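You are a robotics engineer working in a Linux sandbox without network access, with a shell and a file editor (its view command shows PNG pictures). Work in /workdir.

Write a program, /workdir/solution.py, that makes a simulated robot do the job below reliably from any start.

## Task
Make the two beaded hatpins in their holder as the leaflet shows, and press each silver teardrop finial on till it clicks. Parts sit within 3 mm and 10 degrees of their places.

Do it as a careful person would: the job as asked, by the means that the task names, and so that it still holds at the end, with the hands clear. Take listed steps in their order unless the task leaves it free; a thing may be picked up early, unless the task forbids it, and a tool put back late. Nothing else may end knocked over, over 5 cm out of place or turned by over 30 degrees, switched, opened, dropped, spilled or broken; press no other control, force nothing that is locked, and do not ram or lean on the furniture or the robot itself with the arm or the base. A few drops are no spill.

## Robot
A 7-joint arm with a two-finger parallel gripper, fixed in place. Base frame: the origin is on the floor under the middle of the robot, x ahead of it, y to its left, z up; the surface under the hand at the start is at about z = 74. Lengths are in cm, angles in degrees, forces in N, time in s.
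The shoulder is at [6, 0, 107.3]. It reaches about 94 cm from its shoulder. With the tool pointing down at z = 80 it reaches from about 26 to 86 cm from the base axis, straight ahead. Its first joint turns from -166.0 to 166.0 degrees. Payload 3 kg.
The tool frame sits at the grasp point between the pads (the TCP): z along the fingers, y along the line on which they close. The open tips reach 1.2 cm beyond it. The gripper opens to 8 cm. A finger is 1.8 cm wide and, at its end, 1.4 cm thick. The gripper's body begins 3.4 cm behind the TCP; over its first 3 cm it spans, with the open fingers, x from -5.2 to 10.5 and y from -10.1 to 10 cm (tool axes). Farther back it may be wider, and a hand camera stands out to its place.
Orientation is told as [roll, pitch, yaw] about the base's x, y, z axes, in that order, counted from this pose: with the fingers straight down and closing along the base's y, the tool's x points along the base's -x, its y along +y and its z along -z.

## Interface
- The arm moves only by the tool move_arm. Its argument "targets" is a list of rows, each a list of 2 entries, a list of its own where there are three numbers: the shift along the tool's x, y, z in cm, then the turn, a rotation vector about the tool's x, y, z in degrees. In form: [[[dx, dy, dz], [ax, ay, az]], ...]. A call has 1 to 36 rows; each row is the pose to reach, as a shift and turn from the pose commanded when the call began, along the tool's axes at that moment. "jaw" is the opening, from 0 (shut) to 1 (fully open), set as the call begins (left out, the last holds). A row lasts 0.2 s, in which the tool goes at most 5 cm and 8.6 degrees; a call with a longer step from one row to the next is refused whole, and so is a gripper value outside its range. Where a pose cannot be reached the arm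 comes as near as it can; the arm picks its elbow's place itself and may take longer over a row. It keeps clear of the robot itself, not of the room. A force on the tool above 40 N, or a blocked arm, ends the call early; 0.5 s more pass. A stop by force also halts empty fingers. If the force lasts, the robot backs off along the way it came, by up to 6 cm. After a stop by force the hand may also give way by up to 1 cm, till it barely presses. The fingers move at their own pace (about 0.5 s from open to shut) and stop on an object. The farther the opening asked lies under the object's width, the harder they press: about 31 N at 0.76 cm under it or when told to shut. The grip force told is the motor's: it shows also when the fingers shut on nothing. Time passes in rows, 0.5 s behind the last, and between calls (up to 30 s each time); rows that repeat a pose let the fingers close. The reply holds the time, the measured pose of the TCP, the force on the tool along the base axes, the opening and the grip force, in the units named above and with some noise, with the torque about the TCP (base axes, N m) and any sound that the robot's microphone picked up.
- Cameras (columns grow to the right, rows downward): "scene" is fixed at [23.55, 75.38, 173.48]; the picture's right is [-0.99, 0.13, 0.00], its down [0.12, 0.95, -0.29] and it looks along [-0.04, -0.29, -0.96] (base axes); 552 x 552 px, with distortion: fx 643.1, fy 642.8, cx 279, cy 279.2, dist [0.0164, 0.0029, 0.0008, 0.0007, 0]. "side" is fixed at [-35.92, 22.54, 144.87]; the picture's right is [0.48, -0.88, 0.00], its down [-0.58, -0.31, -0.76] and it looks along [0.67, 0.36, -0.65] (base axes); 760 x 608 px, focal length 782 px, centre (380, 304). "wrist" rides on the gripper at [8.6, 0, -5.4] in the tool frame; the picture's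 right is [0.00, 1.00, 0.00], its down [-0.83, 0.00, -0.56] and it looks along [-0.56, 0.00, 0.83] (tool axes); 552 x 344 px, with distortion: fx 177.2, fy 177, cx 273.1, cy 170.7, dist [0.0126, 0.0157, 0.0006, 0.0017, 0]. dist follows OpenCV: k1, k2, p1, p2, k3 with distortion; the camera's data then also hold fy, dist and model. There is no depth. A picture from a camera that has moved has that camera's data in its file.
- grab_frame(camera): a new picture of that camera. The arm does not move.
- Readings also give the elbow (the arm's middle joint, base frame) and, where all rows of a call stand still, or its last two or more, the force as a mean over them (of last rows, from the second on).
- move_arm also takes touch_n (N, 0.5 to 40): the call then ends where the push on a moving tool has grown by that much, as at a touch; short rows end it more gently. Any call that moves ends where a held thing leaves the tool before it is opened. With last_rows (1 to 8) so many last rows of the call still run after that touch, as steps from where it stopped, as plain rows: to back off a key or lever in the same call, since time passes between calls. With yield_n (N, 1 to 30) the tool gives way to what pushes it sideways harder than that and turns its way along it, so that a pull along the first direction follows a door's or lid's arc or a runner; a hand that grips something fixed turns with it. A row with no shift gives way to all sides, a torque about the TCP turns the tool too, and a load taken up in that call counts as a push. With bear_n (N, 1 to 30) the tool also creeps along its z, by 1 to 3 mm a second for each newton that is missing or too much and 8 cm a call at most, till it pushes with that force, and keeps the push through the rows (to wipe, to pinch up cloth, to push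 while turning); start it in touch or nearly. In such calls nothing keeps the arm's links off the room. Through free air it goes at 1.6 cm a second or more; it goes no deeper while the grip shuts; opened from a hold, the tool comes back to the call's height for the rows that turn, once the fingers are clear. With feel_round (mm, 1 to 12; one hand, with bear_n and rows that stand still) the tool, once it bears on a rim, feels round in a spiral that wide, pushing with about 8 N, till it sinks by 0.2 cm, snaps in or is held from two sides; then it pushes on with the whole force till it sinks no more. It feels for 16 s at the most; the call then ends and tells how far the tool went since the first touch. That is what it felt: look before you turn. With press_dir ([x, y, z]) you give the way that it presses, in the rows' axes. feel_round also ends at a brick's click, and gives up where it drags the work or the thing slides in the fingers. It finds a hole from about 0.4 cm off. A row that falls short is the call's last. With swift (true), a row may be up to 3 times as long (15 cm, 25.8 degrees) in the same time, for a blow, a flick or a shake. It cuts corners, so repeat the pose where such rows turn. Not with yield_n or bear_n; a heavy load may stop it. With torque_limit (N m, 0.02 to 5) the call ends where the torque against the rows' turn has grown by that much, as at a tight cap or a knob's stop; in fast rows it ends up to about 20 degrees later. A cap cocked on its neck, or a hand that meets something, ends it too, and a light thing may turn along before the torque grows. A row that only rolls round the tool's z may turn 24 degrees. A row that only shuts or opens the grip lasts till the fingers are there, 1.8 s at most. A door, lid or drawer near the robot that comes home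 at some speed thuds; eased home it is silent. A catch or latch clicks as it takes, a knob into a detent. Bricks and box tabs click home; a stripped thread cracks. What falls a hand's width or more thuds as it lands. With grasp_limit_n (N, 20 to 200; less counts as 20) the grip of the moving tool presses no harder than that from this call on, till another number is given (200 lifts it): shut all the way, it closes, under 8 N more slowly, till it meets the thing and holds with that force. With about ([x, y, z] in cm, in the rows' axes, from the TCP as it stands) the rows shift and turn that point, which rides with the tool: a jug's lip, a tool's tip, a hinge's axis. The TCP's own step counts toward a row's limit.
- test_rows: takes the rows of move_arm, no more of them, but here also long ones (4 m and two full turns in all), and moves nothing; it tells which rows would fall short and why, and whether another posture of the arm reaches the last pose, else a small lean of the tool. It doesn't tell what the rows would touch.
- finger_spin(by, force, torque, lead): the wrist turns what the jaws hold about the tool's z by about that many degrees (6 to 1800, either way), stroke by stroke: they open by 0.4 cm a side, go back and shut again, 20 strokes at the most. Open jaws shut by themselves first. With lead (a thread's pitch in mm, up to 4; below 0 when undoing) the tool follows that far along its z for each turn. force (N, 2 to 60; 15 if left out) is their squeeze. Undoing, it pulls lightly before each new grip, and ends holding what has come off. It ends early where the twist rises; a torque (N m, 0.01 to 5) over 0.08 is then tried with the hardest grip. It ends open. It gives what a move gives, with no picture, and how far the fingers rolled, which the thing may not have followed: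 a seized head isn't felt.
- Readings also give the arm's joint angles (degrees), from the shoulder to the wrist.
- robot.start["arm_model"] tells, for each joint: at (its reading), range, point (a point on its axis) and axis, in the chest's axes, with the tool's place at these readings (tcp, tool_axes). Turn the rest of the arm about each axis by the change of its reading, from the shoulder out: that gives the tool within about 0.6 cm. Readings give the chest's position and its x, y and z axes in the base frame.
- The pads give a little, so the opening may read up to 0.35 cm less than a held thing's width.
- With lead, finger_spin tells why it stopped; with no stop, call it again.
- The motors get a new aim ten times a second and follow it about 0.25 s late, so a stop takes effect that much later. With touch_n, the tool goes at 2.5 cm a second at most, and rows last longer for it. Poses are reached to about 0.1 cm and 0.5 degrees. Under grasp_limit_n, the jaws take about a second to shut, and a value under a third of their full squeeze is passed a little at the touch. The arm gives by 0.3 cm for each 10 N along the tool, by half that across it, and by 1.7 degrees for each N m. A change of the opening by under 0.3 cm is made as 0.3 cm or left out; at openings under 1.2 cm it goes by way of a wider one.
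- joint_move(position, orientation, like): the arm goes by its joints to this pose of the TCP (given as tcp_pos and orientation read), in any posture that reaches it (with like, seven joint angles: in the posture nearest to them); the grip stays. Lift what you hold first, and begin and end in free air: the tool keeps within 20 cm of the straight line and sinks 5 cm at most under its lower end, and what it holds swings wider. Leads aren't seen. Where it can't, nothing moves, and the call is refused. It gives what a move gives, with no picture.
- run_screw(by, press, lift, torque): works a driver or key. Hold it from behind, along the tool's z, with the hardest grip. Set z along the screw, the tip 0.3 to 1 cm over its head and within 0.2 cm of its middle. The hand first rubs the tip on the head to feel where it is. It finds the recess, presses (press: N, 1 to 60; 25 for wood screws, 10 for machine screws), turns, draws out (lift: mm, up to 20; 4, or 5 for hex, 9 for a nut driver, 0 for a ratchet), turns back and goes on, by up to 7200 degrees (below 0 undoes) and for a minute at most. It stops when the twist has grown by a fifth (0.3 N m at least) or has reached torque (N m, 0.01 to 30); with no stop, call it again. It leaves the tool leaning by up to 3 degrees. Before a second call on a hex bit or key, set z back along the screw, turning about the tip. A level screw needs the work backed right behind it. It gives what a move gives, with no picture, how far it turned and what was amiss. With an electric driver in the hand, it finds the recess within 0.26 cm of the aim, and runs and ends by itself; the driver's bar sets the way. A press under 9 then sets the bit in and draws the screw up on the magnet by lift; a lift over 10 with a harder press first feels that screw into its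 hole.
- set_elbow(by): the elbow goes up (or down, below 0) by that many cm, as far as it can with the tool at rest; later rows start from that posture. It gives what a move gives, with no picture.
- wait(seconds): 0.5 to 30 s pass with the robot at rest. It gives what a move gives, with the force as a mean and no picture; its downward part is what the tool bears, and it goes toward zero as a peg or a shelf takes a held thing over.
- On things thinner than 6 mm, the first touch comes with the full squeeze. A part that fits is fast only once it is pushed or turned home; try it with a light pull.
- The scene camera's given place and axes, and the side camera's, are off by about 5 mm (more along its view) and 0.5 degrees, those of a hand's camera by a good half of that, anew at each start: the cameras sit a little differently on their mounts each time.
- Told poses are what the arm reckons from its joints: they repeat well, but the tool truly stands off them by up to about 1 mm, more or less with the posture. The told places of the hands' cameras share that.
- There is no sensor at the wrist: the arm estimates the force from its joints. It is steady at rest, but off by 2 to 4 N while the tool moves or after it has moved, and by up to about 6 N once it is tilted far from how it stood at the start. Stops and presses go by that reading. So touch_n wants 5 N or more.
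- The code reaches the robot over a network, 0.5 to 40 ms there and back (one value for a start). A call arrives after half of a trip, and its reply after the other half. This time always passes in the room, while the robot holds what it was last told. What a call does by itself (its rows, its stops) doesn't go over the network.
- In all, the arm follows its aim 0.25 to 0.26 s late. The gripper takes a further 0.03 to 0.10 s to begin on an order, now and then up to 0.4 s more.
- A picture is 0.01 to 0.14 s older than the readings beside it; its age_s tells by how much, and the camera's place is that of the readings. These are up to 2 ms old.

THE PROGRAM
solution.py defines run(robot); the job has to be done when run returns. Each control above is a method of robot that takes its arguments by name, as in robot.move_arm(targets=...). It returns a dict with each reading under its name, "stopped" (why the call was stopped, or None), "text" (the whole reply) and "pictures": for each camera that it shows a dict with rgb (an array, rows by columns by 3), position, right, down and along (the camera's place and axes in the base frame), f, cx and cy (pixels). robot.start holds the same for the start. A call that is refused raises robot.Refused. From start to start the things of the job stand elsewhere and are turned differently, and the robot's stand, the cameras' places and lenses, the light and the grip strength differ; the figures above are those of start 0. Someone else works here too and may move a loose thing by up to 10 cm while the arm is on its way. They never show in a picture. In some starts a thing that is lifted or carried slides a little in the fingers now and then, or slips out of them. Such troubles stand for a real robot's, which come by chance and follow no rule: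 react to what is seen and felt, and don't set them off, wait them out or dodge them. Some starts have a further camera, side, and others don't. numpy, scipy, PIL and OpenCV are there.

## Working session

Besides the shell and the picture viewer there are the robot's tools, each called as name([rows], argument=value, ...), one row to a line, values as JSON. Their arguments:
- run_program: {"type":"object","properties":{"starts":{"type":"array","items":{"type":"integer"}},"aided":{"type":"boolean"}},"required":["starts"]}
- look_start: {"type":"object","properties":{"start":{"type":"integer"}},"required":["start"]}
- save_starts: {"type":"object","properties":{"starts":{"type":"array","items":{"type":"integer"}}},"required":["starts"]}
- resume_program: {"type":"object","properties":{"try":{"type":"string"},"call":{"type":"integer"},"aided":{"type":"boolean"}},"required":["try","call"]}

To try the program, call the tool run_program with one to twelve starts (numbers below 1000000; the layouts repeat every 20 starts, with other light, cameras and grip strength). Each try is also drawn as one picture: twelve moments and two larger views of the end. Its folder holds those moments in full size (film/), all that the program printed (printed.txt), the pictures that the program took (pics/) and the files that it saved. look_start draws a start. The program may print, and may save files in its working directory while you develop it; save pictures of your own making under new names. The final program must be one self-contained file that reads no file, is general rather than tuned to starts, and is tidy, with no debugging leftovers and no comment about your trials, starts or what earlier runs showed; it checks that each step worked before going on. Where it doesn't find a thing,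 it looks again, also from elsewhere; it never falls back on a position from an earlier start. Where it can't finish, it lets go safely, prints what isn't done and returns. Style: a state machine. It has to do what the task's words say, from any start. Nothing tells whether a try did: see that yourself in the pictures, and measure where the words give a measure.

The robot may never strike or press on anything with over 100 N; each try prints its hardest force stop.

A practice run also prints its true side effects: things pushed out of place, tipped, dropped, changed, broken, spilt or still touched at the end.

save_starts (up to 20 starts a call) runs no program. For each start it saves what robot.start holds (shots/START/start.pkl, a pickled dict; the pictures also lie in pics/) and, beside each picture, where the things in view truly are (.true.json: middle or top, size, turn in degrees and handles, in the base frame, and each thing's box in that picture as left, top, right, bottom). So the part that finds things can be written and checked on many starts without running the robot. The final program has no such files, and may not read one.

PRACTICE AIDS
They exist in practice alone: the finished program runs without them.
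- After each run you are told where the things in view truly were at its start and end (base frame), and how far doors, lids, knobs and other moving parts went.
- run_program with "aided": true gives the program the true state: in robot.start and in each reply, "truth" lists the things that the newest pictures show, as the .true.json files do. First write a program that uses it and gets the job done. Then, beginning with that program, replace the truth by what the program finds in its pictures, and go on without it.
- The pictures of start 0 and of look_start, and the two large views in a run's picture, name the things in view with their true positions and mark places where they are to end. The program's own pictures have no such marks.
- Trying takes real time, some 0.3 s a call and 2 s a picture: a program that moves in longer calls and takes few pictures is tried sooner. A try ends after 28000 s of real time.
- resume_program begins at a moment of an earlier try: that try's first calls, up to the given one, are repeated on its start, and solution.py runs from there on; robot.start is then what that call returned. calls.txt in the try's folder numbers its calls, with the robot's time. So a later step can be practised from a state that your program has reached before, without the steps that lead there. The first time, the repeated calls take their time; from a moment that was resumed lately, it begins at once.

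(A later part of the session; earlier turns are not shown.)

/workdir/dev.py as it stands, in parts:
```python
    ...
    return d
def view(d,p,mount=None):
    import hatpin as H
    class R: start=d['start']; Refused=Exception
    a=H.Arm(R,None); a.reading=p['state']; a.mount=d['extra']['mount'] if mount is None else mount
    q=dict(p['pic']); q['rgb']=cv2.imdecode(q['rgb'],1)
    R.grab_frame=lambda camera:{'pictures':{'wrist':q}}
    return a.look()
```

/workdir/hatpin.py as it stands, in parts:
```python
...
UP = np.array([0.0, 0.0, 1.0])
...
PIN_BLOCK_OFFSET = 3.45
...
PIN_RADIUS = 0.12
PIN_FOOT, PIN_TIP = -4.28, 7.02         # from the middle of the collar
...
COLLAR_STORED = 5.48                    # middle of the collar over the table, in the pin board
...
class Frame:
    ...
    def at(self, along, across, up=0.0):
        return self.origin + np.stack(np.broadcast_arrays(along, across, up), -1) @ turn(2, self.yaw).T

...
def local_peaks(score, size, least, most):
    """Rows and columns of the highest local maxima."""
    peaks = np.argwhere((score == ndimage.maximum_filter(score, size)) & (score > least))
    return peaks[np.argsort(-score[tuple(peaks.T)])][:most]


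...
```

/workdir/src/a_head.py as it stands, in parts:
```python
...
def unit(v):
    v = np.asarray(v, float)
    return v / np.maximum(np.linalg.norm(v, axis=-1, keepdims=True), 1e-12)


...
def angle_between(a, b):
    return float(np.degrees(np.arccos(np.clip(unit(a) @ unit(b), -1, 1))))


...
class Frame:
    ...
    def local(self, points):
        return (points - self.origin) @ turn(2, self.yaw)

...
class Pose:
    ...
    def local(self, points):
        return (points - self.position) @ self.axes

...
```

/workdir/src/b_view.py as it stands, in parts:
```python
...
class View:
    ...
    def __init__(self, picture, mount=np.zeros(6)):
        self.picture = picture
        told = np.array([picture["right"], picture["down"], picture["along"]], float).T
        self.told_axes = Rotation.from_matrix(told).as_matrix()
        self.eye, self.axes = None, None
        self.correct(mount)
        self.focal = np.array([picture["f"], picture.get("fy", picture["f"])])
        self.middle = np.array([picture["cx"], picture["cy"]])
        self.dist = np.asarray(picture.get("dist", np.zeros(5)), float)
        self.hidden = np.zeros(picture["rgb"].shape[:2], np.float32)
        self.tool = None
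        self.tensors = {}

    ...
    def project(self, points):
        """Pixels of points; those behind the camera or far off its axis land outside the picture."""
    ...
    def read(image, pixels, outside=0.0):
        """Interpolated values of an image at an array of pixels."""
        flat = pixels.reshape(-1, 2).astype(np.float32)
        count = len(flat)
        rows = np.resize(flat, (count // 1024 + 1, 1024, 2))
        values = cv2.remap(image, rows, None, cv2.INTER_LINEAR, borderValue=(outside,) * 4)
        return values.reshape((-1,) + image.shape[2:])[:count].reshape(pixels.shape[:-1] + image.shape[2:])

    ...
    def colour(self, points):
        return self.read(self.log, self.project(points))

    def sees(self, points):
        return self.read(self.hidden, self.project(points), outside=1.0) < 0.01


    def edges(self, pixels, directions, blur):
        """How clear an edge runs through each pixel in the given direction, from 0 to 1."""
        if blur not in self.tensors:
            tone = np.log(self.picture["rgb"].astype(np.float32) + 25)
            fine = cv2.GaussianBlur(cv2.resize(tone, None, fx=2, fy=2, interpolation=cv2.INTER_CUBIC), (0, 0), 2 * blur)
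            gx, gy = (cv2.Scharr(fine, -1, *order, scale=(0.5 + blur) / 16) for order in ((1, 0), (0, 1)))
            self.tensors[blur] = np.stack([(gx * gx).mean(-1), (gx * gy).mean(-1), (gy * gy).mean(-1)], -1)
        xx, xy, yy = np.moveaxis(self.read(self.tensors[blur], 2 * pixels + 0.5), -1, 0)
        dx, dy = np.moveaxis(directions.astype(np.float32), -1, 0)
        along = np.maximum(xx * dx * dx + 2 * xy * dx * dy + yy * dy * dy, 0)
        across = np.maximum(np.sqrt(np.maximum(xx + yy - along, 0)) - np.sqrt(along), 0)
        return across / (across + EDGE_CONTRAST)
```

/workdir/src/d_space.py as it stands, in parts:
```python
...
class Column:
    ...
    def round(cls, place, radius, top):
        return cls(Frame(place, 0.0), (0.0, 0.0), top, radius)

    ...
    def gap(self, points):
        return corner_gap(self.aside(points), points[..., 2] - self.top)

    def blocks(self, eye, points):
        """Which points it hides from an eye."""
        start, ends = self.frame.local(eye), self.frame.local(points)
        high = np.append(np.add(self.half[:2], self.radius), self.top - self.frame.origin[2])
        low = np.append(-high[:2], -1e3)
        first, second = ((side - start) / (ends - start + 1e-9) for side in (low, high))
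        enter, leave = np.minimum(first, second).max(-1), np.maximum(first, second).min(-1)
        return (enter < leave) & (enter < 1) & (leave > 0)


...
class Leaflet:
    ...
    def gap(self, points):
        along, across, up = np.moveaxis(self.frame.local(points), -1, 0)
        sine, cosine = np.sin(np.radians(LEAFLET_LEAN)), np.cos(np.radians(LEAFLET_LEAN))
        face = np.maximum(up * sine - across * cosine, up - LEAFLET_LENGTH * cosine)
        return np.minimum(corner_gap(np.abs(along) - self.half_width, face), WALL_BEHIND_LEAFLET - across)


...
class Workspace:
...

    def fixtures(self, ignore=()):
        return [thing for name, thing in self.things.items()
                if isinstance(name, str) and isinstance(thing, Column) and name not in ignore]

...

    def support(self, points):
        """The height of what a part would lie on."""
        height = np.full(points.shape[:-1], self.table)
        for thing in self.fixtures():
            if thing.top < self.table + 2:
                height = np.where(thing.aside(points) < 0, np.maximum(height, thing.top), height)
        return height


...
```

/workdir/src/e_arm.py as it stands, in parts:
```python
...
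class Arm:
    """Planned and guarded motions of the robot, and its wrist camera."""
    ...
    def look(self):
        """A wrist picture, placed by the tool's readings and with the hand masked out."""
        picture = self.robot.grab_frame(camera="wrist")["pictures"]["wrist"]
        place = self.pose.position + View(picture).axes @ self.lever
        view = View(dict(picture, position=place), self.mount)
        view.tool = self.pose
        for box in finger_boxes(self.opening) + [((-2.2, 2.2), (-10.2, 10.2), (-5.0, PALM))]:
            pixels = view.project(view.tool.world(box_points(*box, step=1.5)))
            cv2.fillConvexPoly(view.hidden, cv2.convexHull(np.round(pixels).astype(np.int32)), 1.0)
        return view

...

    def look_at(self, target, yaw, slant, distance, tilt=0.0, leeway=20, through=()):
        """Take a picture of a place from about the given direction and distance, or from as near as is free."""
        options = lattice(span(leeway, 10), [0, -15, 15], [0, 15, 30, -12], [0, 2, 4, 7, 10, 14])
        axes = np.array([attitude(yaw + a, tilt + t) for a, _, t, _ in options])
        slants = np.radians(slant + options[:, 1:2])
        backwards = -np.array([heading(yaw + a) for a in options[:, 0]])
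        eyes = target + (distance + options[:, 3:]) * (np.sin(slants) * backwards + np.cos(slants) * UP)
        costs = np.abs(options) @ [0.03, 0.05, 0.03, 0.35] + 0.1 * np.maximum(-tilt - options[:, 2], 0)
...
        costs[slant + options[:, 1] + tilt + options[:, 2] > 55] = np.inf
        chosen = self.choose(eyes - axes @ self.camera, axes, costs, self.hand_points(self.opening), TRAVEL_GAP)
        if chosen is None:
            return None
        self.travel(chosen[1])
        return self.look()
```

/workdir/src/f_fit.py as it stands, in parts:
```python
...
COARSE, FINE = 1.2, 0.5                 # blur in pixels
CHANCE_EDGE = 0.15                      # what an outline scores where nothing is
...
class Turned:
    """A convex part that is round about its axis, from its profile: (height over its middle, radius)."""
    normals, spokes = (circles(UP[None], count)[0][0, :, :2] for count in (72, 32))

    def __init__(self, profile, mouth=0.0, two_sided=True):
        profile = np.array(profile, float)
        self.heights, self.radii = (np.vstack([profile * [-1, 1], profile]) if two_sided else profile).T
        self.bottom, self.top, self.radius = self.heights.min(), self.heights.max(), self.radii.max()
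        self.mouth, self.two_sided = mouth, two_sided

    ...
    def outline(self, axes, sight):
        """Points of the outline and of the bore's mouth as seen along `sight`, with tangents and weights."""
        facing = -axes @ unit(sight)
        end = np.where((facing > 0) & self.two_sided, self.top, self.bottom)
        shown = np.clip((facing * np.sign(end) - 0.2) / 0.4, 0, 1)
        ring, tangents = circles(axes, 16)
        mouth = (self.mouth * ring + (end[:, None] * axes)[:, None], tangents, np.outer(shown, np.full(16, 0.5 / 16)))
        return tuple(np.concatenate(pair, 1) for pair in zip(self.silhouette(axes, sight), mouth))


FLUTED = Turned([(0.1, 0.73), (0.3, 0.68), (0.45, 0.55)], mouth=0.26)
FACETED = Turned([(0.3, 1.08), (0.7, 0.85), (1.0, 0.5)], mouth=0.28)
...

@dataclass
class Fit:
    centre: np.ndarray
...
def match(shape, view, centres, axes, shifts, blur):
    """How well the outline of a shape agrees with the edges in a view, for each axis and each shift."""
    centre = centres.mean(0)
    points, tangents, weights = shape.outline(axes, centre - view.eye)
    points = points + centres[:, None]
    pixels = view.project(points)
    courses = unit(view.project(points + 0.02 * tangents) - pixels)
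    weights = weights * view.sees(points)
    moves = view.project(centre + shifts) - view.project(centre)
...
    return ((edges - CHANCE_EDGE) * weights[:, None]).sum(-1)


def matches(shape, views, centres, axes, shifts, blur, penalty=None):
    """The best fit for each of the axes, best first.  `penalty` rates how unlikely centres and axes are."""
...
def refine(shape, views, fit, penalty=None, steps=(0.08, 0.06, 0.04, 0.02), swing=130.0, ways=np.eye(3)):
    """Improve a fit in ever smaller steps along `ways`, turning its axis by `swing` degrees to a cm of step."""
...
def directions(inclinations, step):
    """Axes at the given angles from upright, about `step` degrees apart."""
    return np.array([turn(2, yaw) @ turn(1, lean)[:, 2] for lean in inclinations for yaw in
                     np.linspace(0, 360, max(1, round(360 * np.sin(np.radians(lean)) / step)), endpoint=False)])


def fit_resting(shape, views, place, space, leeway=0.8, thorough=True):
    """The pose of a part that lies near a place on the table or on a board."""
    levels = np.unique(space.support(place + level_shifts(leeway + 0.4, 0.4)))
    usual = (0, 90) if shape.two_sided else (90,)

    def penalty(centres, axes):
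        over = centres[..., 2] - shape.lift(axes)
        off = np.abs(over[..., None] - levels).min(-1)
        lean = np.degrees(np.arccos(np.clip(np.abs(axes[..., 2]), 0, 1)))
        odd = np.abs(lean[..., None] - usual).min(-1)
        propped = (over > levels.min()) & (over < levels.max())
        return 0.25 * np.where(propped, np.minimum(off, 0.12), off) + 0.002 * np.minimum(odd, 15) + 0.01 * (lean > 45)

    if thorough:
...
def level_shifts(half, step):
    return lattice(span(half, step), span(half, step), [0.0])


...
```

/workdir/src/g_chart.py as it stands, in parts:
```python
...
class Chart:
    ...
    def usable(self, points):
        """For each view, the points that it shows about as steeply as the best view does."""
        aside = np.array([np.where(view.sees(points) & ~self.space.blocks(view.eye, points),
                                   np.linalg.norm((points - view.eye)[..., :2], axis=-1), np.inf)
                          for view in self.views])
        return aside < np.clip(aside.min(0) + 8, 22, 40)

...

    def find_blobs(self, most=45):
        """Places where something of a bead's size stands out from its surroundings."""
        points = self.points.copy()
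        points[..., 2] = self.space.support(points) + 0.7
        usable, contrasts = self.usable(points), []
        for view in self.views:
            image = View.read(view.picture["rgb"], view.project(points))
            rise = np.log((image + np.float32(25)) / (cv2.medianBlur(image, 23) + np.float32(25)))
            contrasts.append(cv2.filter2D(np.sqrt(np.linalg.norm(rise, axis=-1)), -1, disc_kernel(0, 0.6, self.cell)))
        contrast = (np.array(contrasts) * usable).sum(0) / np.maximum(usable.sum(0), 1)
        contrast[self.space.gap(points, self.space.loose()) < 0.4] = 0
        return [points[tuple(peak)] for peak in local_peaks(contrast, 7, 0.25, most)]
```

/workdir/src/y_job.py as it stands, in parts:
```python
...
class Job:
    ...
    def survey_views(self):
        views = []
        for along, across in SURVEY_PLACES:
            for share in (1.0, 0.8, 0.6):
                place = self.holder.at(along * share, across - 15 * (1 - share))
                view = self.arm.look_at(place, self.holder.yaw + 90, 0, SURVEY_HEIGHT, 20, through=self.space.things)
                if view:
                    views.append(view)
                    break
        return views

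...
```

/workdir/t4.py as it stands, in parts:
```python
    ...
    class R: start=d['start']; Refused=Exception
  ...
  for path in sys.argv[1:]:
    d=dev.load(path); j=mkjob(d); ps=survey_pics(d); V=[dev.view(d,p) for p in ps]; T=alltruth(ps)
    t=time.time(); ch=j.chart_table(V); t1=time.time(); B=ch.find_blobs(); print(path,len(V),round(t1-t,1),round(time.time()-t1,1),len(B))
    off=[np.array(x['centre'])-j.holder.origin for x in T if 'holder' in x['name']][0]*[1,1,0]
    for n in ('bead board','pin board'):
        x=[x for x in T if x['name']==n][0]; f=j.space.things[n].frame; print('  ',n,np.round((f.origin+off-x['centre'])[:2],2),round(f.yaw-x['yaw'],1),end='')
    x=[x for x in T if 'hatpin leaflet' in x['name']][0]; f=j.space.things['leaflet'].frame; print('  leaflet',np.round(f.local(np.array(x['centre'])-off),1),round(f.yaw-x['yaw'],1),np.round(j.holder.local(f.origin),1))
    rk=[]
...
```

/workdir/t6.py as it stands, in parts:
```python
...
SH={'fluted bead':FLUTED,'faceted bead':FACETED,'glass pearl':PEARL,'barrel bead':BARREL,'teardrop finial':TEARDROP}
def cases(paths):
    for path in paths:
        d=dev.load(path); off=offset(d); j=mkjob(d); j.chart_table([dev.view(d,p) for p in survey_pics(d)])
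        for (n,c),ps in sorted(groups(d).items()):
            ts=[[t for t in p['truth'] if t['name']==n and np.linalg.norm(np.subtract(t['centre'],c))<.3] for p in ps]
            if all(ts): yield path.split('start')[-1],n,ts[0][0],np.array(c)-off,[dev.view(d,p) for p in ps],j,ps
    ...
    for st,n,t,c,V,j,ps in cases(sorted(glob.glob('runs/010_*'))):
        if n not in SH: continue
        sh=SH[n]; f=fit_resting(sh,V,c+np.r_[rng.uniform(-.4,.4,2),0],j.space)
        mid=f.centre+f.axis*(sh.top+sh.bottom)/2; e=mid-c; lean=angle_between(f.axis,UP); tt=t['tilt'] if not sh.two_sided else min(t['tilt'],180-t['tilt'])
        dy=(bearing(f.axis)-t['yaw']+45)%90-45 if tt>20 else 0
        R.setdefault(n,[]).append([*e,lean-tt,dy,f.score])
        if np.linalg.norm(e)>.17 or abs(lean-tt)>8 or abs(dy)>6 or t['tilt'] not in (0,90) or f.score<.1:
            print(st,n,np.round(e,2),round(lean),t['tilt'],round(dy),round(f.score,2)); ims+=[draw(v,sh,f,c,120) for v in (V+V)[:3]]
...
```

```bash
cd /workdir; python3 - <<'E'
import re
s=open('src/f_fit.py').read()
a=s.index('FLUTED = '); b=s.index('@dataclass\nclass Fit')
s=s[:a]+'''class Pin(Turned):
    """A thin shaft with a collar; its middle is the collar's."""

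    def __init__(self):
        super().__init__([(PIN_FOOT, PIN_RADIUS), (-0.37, 0.5), (0.37, 0.5), (PIN_TIP, PIN_RADIUS)], two_sided=False)
        self.collar = Turned([(0.37, 0.5)])
        self.shaft = np.append(np.linspace(PIN_FOOT + 0.3, -0.8, 12), np.linspace(0.9, PIN_TIP - 0.5, 20))

    def silhouette(self, axes, sight):
        return self.collar.silhouette(axes, sight)

    def outline(self, axes, sight):
        middle = self.shaft[:, None] * axes[:, None]
        aside = PIN_RADIUS * unit(np.cross(axes, sight))[:, None]
        points, tangents, weights = self.silhouette(axes, sight)
        points = np.concatenate([middle + aside, middle - aside, points], 1)
        tangents = np.concatenate([np.repeat(axes[:, None], 64, 1), tangents], 1)
        return points, tangents, np.concatenate([np.full((len(axes), 64), 1 / 64), weights / 2], 1)


FLUTED = Turned([(0.1, 0.7), (0.3, 0.68), (0.43, 0.63)], mouth=0.28)
FACETED = Turned([(0.3, 1.07), (0.7, 0.9), (0.99, 0.55)], mouth=0.27)
PEARL = Turned([(0.12, 0.8), (0.35, 0.76), (0.55, 0.63), (0.69, 0.39)], mouth=0.27)
BARREL = Turned([(0.15, 0.69), (0.5, 0.64), (0.79, 0.55)], mouth=0.27)
TEARDROP = Turned([(-0.59, 0.48), (-0.3, 0.58), (0.3, 0.58), (0.7, 0.45), (1.22, 0.15), (1.3, 0.05)],
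                  mouth=0.3, two_sided=False, rests=(90, 111))
PIN = Pin()


'''+s[b:]
s=s.replace('''    """A convex part that is round about its axis, from its profile: (height over its middle, radius)."""''','''    """A convex part that is round about its axis.

    `profile` holds pairs of a height over its middle and a radius, `rests` the angles from upright at which it
    usually lies.
    """''')
s=s.replace("def __init__(self, profile, mouth=0.0, two_sided=True):","def __init__(self, profile, mouth=0.0, two_sided=True, rests=(0, 90, 180)):")
s=s.replace("self.mouth, self.two_sided = mouth, two_sided","self.mouth, self.two_sided, self.rests = mouth, two_sided, rests")
s=s.replace('''        super().__init__([(PIN_FOOT, PIN_RADIUS), (-0.37, 0.5), (0.37, 0.5), (PIN_TIP, PIN_RADIUS)], two_sided=False)''','''        super().__init__([(PIN_FOOT, PIN_RADIUS), (-0.37, 0.5), (0.37, 0.5), (PIN_TIP, PIN_RADIUS)],
                         two_sided=False, rests=(84, 93))''')
s=s.replace("shown = np.clip((facing * np.sign(end) - 0.2) / 0.4, 0, 1)","shown = np.clip((facing * np.sign(end) - 0.3) / 0.35, 0, 1)")
s=s.replace('''    moves = view.project(centre + shifts) - view.project(centre)
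    edges = view.edges(pixels[:, None] + moves[:, None], courses[:, None], blur)
    return ((edges - CHANCE_EDGE) * weights[:, None]).sum(-1)
''','''    slopes = np.array([view.project(points + 0.1 * way) - pixels for way in np.eye(3)], np.float32) / 0.1
    edges = view.edges(pixels.astype(np.float32) + np.tensordot(shifts.astype(np.float32), slopes, 1), courses, blur)
    return np.einsum("sak,ak->as", edges - CHANCE_EDGE, weights.astype(np.float32))
''')
s=s.replace('''    usual = (0, 90) if shape.two_sided else (90,)
''','')
s=s.replace('''        lean = np.degrees(np.arccos(np.clip(np.abs(axes[..., 2]), 0, 1)))
        odd = np.abs(lean[..., None] - usual).min(-1)
        propped = (over > levels.min()) & (over < levels.max())
        return 0.25 * np.where(propped, np.minimum(off, 0.12), off) + 0.002 * np.minimum(odd, 15) + 0.01 * (lean > 45)
''','''        lean = np.degrees(np.arccos(np.clip(axes[..., 2], -1, 1)))
        odd = np.abs(lean[..., None] - shape.rests).min(-1)
        propped = (over > levels.min()) & (over < levels.max())
        rare = 0.02 * (np.abs(lean - shape.rests[0]) > 12)
        return 0.25 * np.where(propped, np.minimum(off, 0.12), off) + 0.004 * np.minimum(odd, 10) + rare
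''')
s=s.replace('''def fit_resting(''','''def fit_standing_pin(views, place, leeway):
    fit = matches(PIN, views, place, directions((0, 1.3, 2.6), 1.3), level_shifts(leeway, 0.07), FINE)[0]
    return refine(PIN, views, fit, steps=(0.06, 0.04, 0.03, 0.02), swing=12, ways=np.eye(3)[:2])


def tint(shape, views, fit):
    """A part's colour, and how much brighter it is than its surroundings (all as logarithms)."""
    inner, rises = [], []
    for view in views:
        points = shape.silhouette(fit.axis[None], fit.centre - view.eye)[0][0]
        seen = view.sees(fit.centre + 0.65 * points)
        if seen.sum() > 10:
            inner.append(np.median(view.colour(fit.centre + 0.65 * points[seen]), 0))
            rises.append(inner[-1][1] - np.median(view.colour(fit.centre + points + 0.5 * unit(points))[:, 1]))
    return (np.mean(inner, 0), np.mean(rises)) if inner else (np.zeros(3), 0.0)


def fit_resting(''')
open('src/f_fit.py','w').write(s)

s=open('src/b_view.py').read()
s=s.replace('''        return self.read(self.hidden, self.project(points), outside=1.0) < 0.01
''','''        """Which points are in the picture and hidden neither by the hand nor by a fixture."""
        seen = self.read(self.hidden, self.project(points), outside=1.0) < 0.01
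        return seen & ~self.space.blocks(self.eye, points) if self.space else seen
''').replace("        self.tool = None\n","        self.tool = self.space = None\n")
s=s.replace("def edges(self, pixels, directions, blur):","def edges(self, pixels, courses, blur):").replace("directions.astype","courses.astype").replace("in the given direction,","on the given course,")
open('src/b_view.py','w').write(s)

s=open('src/d_space.py').read()
s=s.replace("return (enter < leave) & (enter < 1) & (leave > 0)","return (enter < leave) & (leave > 0) & ((1 - enter) * np.linalg.norm(ends - start, axis=-1) > 0.4)")
a=s.index('    def fixtures(');b=s.index('    def support(')
s=s[:a]+'''    def fixtures(self):
        return [thing for name, thing in self.things.items() if isinstance(name, str) and isinstance(thing, Column)]

    def loose(self):
        return [name for name in self.things if not isinstance(name, str)]

    def blocks(self, eye, points):
        """Which points the holder or the pin block hides from an eye."""
        hidden = np.zeros(points.shape[:-1], bool)
        for thing in self.fixtures():
            if thing.top > self.table + 1 and not thing.radius:
                hidden |= thing.blocks(eye, points)
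        return hidden

    def in_sight(self, eyes, target):
        """From which eyes the way to a place is open."""
        blocked = [thing.blocks(eyes, target) for thing in self.fixtures() if thing.aside(target) > 0]
        return ~np.any(blocked + [np.zeros(len(eyes), bool)], 0)

'''+s[b:]
open('src/d_space.py','w').write(s)

s=open('src/e_arm.py').read()
s=s.replace(", leeway=20, through=()):",", leeway=20):").replace("costs[self.space.blocks(eyes, np.broadcast_to(target + 0.3 * UP, eyes.shape), through)] = np.inf","costs[~self.space.in_sight(eyes, target - 0.3 * UP)] = np.inf")
s=s.replace("        view.tool = self.pose\n","        view.tool, view.space = self.pose, self.space\n")
open('src/e_arm.py','w').write(s)
s=open('src/y_job.py').read()
s=s.replace("across - 15 * (1 - share))","across - 15 * (1 - share), 6)").replace("SURVEY_HEIGHT, 20, through=self.space.things)","SURVEY_HEIGHT - 6, 20)")
open('src/y_job.py','w').write(s)

s=open('src/g_chart.py').read()
s=s.replace('''        aside = np.array([np.where(view.sees(points) & ~self.space.blocks(view.eye, points),
                                   np.linalg.norm((points - view.eye)[..., :2], axis=-1), np.inf)
''','''        aside = np.array([np.where(view.sees(points), np.linalg.norm((points - view.eye)[..., :2], axis=-1), np.inf)
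''')
a=s.index('    def find_blobs')
s=s[:a]+'''    def find_blobs(self, most=24):
        """Places with edges all round them at about a bead's radius."""
        points = self.points.copy()
        points[..., 2] = self.space.support(points) + 0.7
        angles = np.arange(0, 180, 22.5)
        usable, total = self.usable(points), np.zeros(self.warm.shape)
        for view, seen in zip(self.views, usable):
            pixels = view.project(points).astype(np.float32)
            down, right = np.gradient(pixels, axis=(0, 1))
            spokes = []
            for cosine, sine, _ in map(heading, angles):
                edges = view.edges(pixels, unit(cosine * down - sine * right), FINE).astype(np.float32)
                spoke = np.zeros((13, 13), np.uint8)
                cv2.line(spoke, *(np.round(6 + r * np.array([cosine, sine])).astype(int).tolist() for r in (2.6, 6)), 1)
                spokes += [cv2.dilate(edges, spoke), cv2.dilate(edges, spoke[::-1, ::-1].copy())]
            total += np.sort(spokes, 0)[:9].mean(0) * seen
        score = cv2.blur(total / (usable.sum(0) + 0.2), (3, 3))
        score[self.space.gap(points, self.space.loose()) < 0.4] = 0
        return [points[tuple(peak)] for peak in local_peaks(score, 9, 0.1, most)]
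'''
open('src/g_chart.py','w').write(s)
s=open('dev.py').read()
s=s.replace("def view(d,p,mount=None):","def view(d,p,mount=None,space=None):").replace("H.Arm(R,None)","H.Arm(R,space)")
open('dev.py','w').write(s)
s=open('t4.py').read()
s=s.replace("V=[dev.view(d,p) for p in ps]","V=[dev.view(d,p,space=j.space) for p in ps]").replace("; print(path,len(V),round(t1-t,1),round(time.time()-t1,1),len(B))","; print(path[9:],round(time.time()-t1,1),len(B),end='')")
s=s.replace("print('  ',n,np.round((f.origin+off-x['centre'])[:2],2),round(f.yaw-x['yaw'],1),end='')","pass").replace("; print('  leaflet',np.round(f.local(np.array(x['centre'])-off),1),round(f.yaw-x['yaw'],1),np.round(j.holder.local(f.origin),1))","")
open('t4.py','w').write(s)
s=open('t6.py').read()
s=s.replace("[dev.view(d,p) for p in","[dev.view(d,p,space=j.space) for p in")
s=s.replace('''        if n not in SH: continue
''','''        if n not in SH:
            b=j.pin_board; q=min(b.at(np.array([-2.8,2.8]),PIN_BLOCK_OFFSET,COLLAR_STORED),key=lambda q:np.linalg.norm(q-c)); f=fit_standing_pin(V,q,0.5)
            R.setdefault(n,[]).append([*(f.centre+f.axis*1.37-c),angle_between(f.axis,UP),np.linalg.norm(f.centre-q),f.score]); continue
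''').replace("or abs(dy)>6 ","")
open('t6.py','w').write(s)
E
./build.sh; python3 t4.py runs/010_start* runs/009* | cut -c1-200 & python3 t6.py > /tmp/o6; wait; cat /tmp/o6
```

```text
start1 1.8 0
1 teardrop finial [-0.    0.08  0.  ] 90 94 -7 0.48
10 glass pearl [-0.07 -0.01  0.08] 71 103 27 0.49
11 fluted bead [ 0.1  -0.04 -0.01] 53 58 7 0.3
11 teardrop finial [-0.01 -0.01  0.02] 113 111 -39 0.51
13 teardrop finial [0.3  0.49 0.03] 112 90 -2 0.35
19 teardrop finial [ 0.04  0.02 -0.04] 110 90 -1 0.47
4 fluted bead [0.13 0.07 0.14] 5 0 0 0.52
5 barrel bead [-0.15 -0.08  0.07] 6 0 0 0.32
5 fluted bead [-0.1  -0.    0.05] 0 180 0 0.65
5 teardrop finial [-0.01  0.03  0.06] 90 94 3 0.32
7 teardrop finial [ 0.15  0.13 -0.02] 112 90 11 0.24
9 teardrop finial [ 0.03 -0.07  0.02] 102 90 0 0.56
barrel bead 19 [0.02 0.01 0.04 1.52 0.   0.46] [0.06 0.05 0.03 1.95 0.   0.09] 0.32
faceted bead 19 [0.02 0.   0.04 0.41 0.   0.46] [0.04 0.04 0.04 0.95 0.   0.07] 0.35
fluted bead 20 [0.02 0.01 0.07 0.92 0.37 0.54] [0.06 0.04 0.04 2.34 1.62 0.08] 0.3
glass pearl 19 [ 0.03  0.01  0.05 -0.34  1.43  0.76] [0.05 0.04 0.04 1.43 6.07 0.09] 0.49
hatpin 20 [ 0.02 -0.    0.07  1.66  0.15  0.22] [0.06 0.06 0.02 0.57 0.08 0.09] 0.02
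teardrop finial 19 [ 0.04  0.06  0.03  3.76 -2.59  0.44] [ 0.09  0.11  0.04  8.13 10.56  0.1 ] 0.22
75.41313481330872
numpy/_core/_methods.py:134: RuntimeWarning: overflow encountered in reduce
  ret = umr_sum(arr, axis, dtype, out, keepdims, where=where)
/workdir/hatpin.py:969: RuntimeWarning: invalid value encountered in multiply
  total += np.sort(spokes, 0)[:9].mean(0) * seen
Traceback (most recent call last):
  File "/workdir/t4.py", line 31, in <module>
    e=np.linalg.norm((np.array(B)+off-x['centre'])[:,:2],axis=1); rk.append(f"{x['name'][:4]}#{e.argmin()}:{e.min():.1f}")
                      ~~~~~~~~~~~^~~~
ValueError: operands could not be broadcast together with shapes (0,) (3,) 
```

```bash
cd /workdir; ls; cat build.sh; wc -l src/*; cat src/a_head.py src/b_view.py src/c_holder.py
```

```text
__pycache__
build.sh
dev.py
fix0.npy
hatpin.py
holders.py
mont.py
pics
runs
shots
solution.py
src
start0
t1.py
t2.py
t3.py
t4.py
t5.py
t6.py
t7.py
truth.py
v
vlib.py
xlib.py
#!/bin/bash
cd /workdir; cat src/[a-z]_*.py > hatpin.py
  144 src/a_head.py
   72 src/b_view.py
   39 src/c_holder.py
  140 src/d_space.py
  240 src/e_arm.py
  221 src/f_fit.py
  116 src/g_chart.py
   97 src/y_job.py
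 1069 total
"""Make two beaded hatpins in their holder and press their finials home.

The wrist camera is calibrated on the holder's sockets and surveys the table.  Each part is then measured by
fitting its outline to several pictures, gripped in a pose that a height map shows to be free, measured again in
the hand and put in its place.  A state machine (class Job) runs the steps and checks each of them.

Lengths are in cm, angles in degrees, forces in N; places are in the robot's base frame.
"""
from dataclasses import dataclass, field
from functools import cached_property

import cv2
import numpy as np
from scipy import ndimage
from scipy.optimize import least_squares
from scipy.spatial.transform import Rotation

UP = np.array([0.0, 0.0, 1.0])
NOMINAL_TABLE = 74.0

# The kit.
HOLDER_BASE = (7.8, 4.1, 1.6)           # half length, half width, height
HOLDER_BLOCK = (6.0, 2.2, 5.6)
SOCKET_OFFSET = 3.6
SOCKET_RADIUS = 0.75
BOARD_HEIGHT = 0.8
BEAD_BOARD = (7.5, 8.5)                 # half sizes
PIN_BOARD = (6.5, 7.5)
PIN_BLOCK = (5.0, 1.5, 3.6)
PIN_BLOCK_OFFSET = 3.45
PIN_SPACING = 5.6
PEG_HEIGHT = 1.3
LEAFLET_HALF_WIDTH, LEAFLET_LENGTH, LEAFLET_LEAN = 21.3, 30.0, 29.0
WALL_BEHIND_LEAFLET = 17.0
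CLUTTER_HEIGHT = 3.0
TALLEST_PART = 12.8
PIN_RADIUS = 0.12
PIN_FOOT, PIN_TIP = -4.28, 7.02         # from the middle of the collar
COLLAR_SEATED = 0.48                    # middle of the collar over the socket
COLLAR_STORED = 5.48                    # middle of the collar over the table, in the pin board

# The hand, in the tool's axes.
FINGER_TIP, FINGER_HALF_WIDTH, FINGER_THICKNESS = 1.2, 0.9, 1.4
PALM = -3.4
WIDE_OPEN = 8.0

# The arm.
JOINT_MARGIN = 6.0
FULL_STRETCH = 70.6                     # from shoulder to wrist
LINK_RADIUS = 7.5
TRAVEL_GAP = 1.8
FREE_AIR_TOUCH = 9.0


class Trouble(Exception):
    """A step did not work; the state machine decides how to go on."""


# ---------------------------------------------------------------------------------------------- geometry

def unit(v):
    v = np.asarray(v, float)
    return v / np.maximum(np.linalg.norm(v, axis=-1, keepdims=True), 1e-12)


def heading(angle):
    return np.array([np.cos(np.radians(angle)), np.sin(np.radians(angle)), 0.0])


def bearing(v):
    return float(np.degrees(np.arctan2(v[1], v[0])))


def angle_between(a, b):
    return float(np.degrees(np.arccos(np.clip(unit(a) @ unit(b), -1, 1))))


def turn(axis, angle):
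    """The rotation about a coordinate axis (0, 1 or 2)."""
    c, s = np.cos(np.radians(angle)), np.sin(np.radians(angle))
    i, j = (axis + 1) % 3, (axis + 2) % 3
    matrix = np.eye(3)
    matrix[i, i], matrix[i, j], matrix[j, i], matrix[j, j] = c, -s, s, c
    return matrix


FINGERS_DOWN = np.diag([-1.0, 1.0, -1.0])


def attitude(yaw, tilt=0.0, roll=0.0):
    """The tool's axes.  The camera looks along `yaw`; a positive tilt raises it, leaning the hand away from it."""
    return turn(2, yaw) @ FINGERS_DOWN @ turn(1, tilt) @ turn(0, roll)


def cross_axes(axis):
    """Two unit vectors at right angles to an axis and to each other."""
    first = unit(np.cross(axis, np.where(np.abs(axis[..., 2:]) < 0.9, UP, [0.0, 1.0, 0.0])))
    return first, np.cross(axis, first)


def lattice(*ranges):
    return np.stack(np.meshgrid(*ranges, indexing="ij"), -1).reshape(-1, len(ranges))


def span(half, step):
    count = int(round(half / step))
    return np.arange(-count, count + 1) * step


@dataclass
class Frame:
    """A place on the table with a direction."""
    origin: np.ndarray
    yaw: float

    def at(self, along, across, up=0.0):
        return self.origin + np.stack(np.broadcast_arrays(along, across, up), -1) @ turn(2, self.yaw).T

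    def local(self, points):
        return (points - self.origin) @ turn(2, self.yaw)

    def covers(self, points, half, margin=0.0):
        return np.all(np.abs(self.local(points)[..., :2]) < np.add(half[:2], margin), -1)



@dataclass
class Pose:
    """A place and the axes of the tool, with the joint angles for it once they are planned."""
    position: np.ndarray
    axes: np.ndarray
    joints: np.ndarray = None

    def world(self, points):
        return self.position + points @ self.axes.T

    def local(self, points):
        return (points - self.position) @ self.axes

    def shifted(self, shift):
        return Pose(self.position + shift, self.axes, self.joints)

    def raised(self, height):
        return self.shifted(UP * height)

# ---------------------------------------------------------------------------------------------- pictures

EDGE_CONTRAST = 0.1


class View:
    """One picture with its camera.  `mount` corrects the told place (3 values) and axes (a rotation vector)."""

    def __init__(self, picture, mount=np.zeros(6)):
        self.picture = picture
        told = np.array([picture["right"], picture["down"], picture["along"]], float).T
        self.told_axes = Rotation.from_matrix(told).as_matrix()
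        self.eye, self.axes = None, None
        self.correct(mount)
        self.focal = np.array([picture["f"], picture.get("fy", picture["f"])])
        self.middle = np.array([picture["cx"], picture["cy"]])
        self.dist = np.asarray(picture.get("dist", np.zeros(5)), float)
        self.hidden = np.zeros(picture["rgb"].shape[:2], np.float32)
        self.tool = self.space = None
        self.tensors = {}

    def correct(self, mount):
        self.eye = np.asarray(self.picture["position"], float) + self.told_axes @ mount[:3]
        self.axes = self.told_axes @ Rotation.from_rotvec(mount[3:]).as_matrix()

    def project(self, points):
        """Pixels of points; those behind the camera or far off its axis land outside the picture."""
        local = (points - self.eye) @ self.axes
        depth = np.maximum(local[..., 2], 1e-3)
        x, y = np.clip(local[..., 0] / depth, -3, 3), np.clip(local[..., 1] / depth, -3, 3)
        k1, k2, p1, p2, k3 = self.dist
        r2 = x * x + y * y
        gain = 1 + r2 * (k1 + r2 * (k2 + r2 * k3))
        bent = np.stack([x * gain + 2 * p1 * x * y + p2 * (r2 + 2 * x * x),
                         y * gain + 2 * p2 * x * y + p1 * (r2 + 2 * y * y)], -1)
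        return bent * self.focal + self.middle

    @staticmethod
    def read(image, pixels, outside=0.0):
        """Interpolated values of an image at an array of pixels."""
        flat = pixels.reshape(-1, 2).astype(np.float32)
        count = len(flat)
        rows = np.resize(flat, (count // 1024 + 1, 1024, 2))
        values = cv2.remap(image, rows, None, cv2.INTER_LINEAR, borderValue=(outside,) * 4)
        return values.reshape((-1,) + image.shape[2:])[:count].reshape(pixels.shape[:-1] + image.shape[2:])

    @cached_property
    def log(self):
        return np.log(self.picture["rgb"].astype(np.float32) + 12)

    def colour(self, points):
        return self.read(self.log, self.project(points))

    def sees(self, points):
        """Which points are in the picture and hidden neither by the hand nor by a fixture."""
        seen = self.read(self.hidden, self.project(points), outside=1.0) < 0.01
        return seen & ~self.space.blocks(self.eye, points) if self.space else seen


    def edges(self, pixels, courses, blur):
        """How clear an edge runs through each pixel on the given course, from 0 to 1."""
        if blur not in self.tensors:
            tone = np.log(self.picture["rgb"].astype(np.float32) + 25)
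            fine = cv2.GaussianBlur(cv2.resize(tone, None, fx=2, fy=2, interpolation=cv2.INTER_CUBIC), (0, 0), 2 * blur)
            gx, gy = (cv2.Scharr(fine, -1, *order, scale=(0.5 + blur) / 16) for order in ((1, 0), (0, 1)))
            self.tensors[blur] = np.stack([(gx * gx).mean(-1), (gx * gy).mean(-1), (gy * gy).mean(-1)], -1)
        xx, xy, yy = np.moveaxis(self.read(self.tensors[blur], 2 * pixels + 0.5), -1, 0)
        dx, dy = np.moveaxis(courses.astype(np.float32), -1, 0)
        along = np.maximum(xx * dx * dx + 2 * xy * dx * dy + yy * dy * dy, 0)
        across = np.maximum(np.sqrt(np.maximum(xx + yy - along, 0)) - np.sqrt(along), 0)
        return across / (across + EDGE_CONTRAST)

def disc_kernel(inner, outer, cell):
    offsets = span(outer + cell, cell)
    radius = np.hypot(*np.meshgrid(offsets, offsets))
    kernel = np.clip((outer - radius) / cell + 0.5, 0, 1) - (np.clip((inner - radius) / cell + 0.5, 0, 1) if inner else 0)
    return (kernel / kernel.sum()).astype(np.float32)


def local_peaks(score, size, least, most):
    """Rows and columns of the highest local maxima."""
    peaks = np.argwhere((score == ndimage.maximum_filter(score, size)) & (score > least))
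    return peaks[np.argsort(-score[tuple(peaks.T)])][:most]


def find_sockets(view):
    """Pairs of brass rings on dark wood, best first: (score, the two places)."""
    cell, height = 0.2, NOMINAL_TABLE + HOLDER_BLOCK[2]
    xs, ys = np.arange(-40, 95, cell), np.arange(-95, 95, cell)
    points = np.stack(np.broadcast_arrays(xs[None, :], ys[:, None], height), -1)
    colour = view.colour(points)
    seen = cv2.erode(view.sees(points).astype(np.uint8), np.ones((17, 17), np.uint8))
    ring, around = (cv2.filter2D(colour, -1, disc_kernel(*radii, cell)) for radii in ((0.3, 0.7), (1.0, 1.6)))
    rise = ring - around
    wooden = around[..., 0] - around[..., 2]
    score = np.minimum(rise[..., 1], 2 * (rise[..., 1] - rise[..., 2])) * seen * (wooden > 0.03)
    peaks = local_peaks(score, 9, 0.08, 40)
    pairs = []
    for i, first in enumerate(peaks):
        for second in peaks[:i]:
            places = points[tuple(first)], points[tuple(second)]
            if abs(np.linalg.norm(places[0] - places[1]) - 2 * SOCKET_OFFSET) > 0.55:
                continue
            top = Frame(np.mean(places, 0), bearing(places[0] - places[1]))
            wood = view.colour(top.at(*lattice([-5.2, -2, -1, 0, 1, 2, 5.2], [-1.4, 0, 1.4]).T))
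            odd = np.abs(wood - np.median(wood, 0)).mean()
            if np.median(wood[:, 0] - wood[:, 1]) > 0.05:
                pairs.append((min(score[tuple(first)], score[tuple(second)]) - odd, np.array(places)))
    return sorted((pair for pair in pairs if pair[0] > 0.03), key=lambda pair: -pair[0])
```

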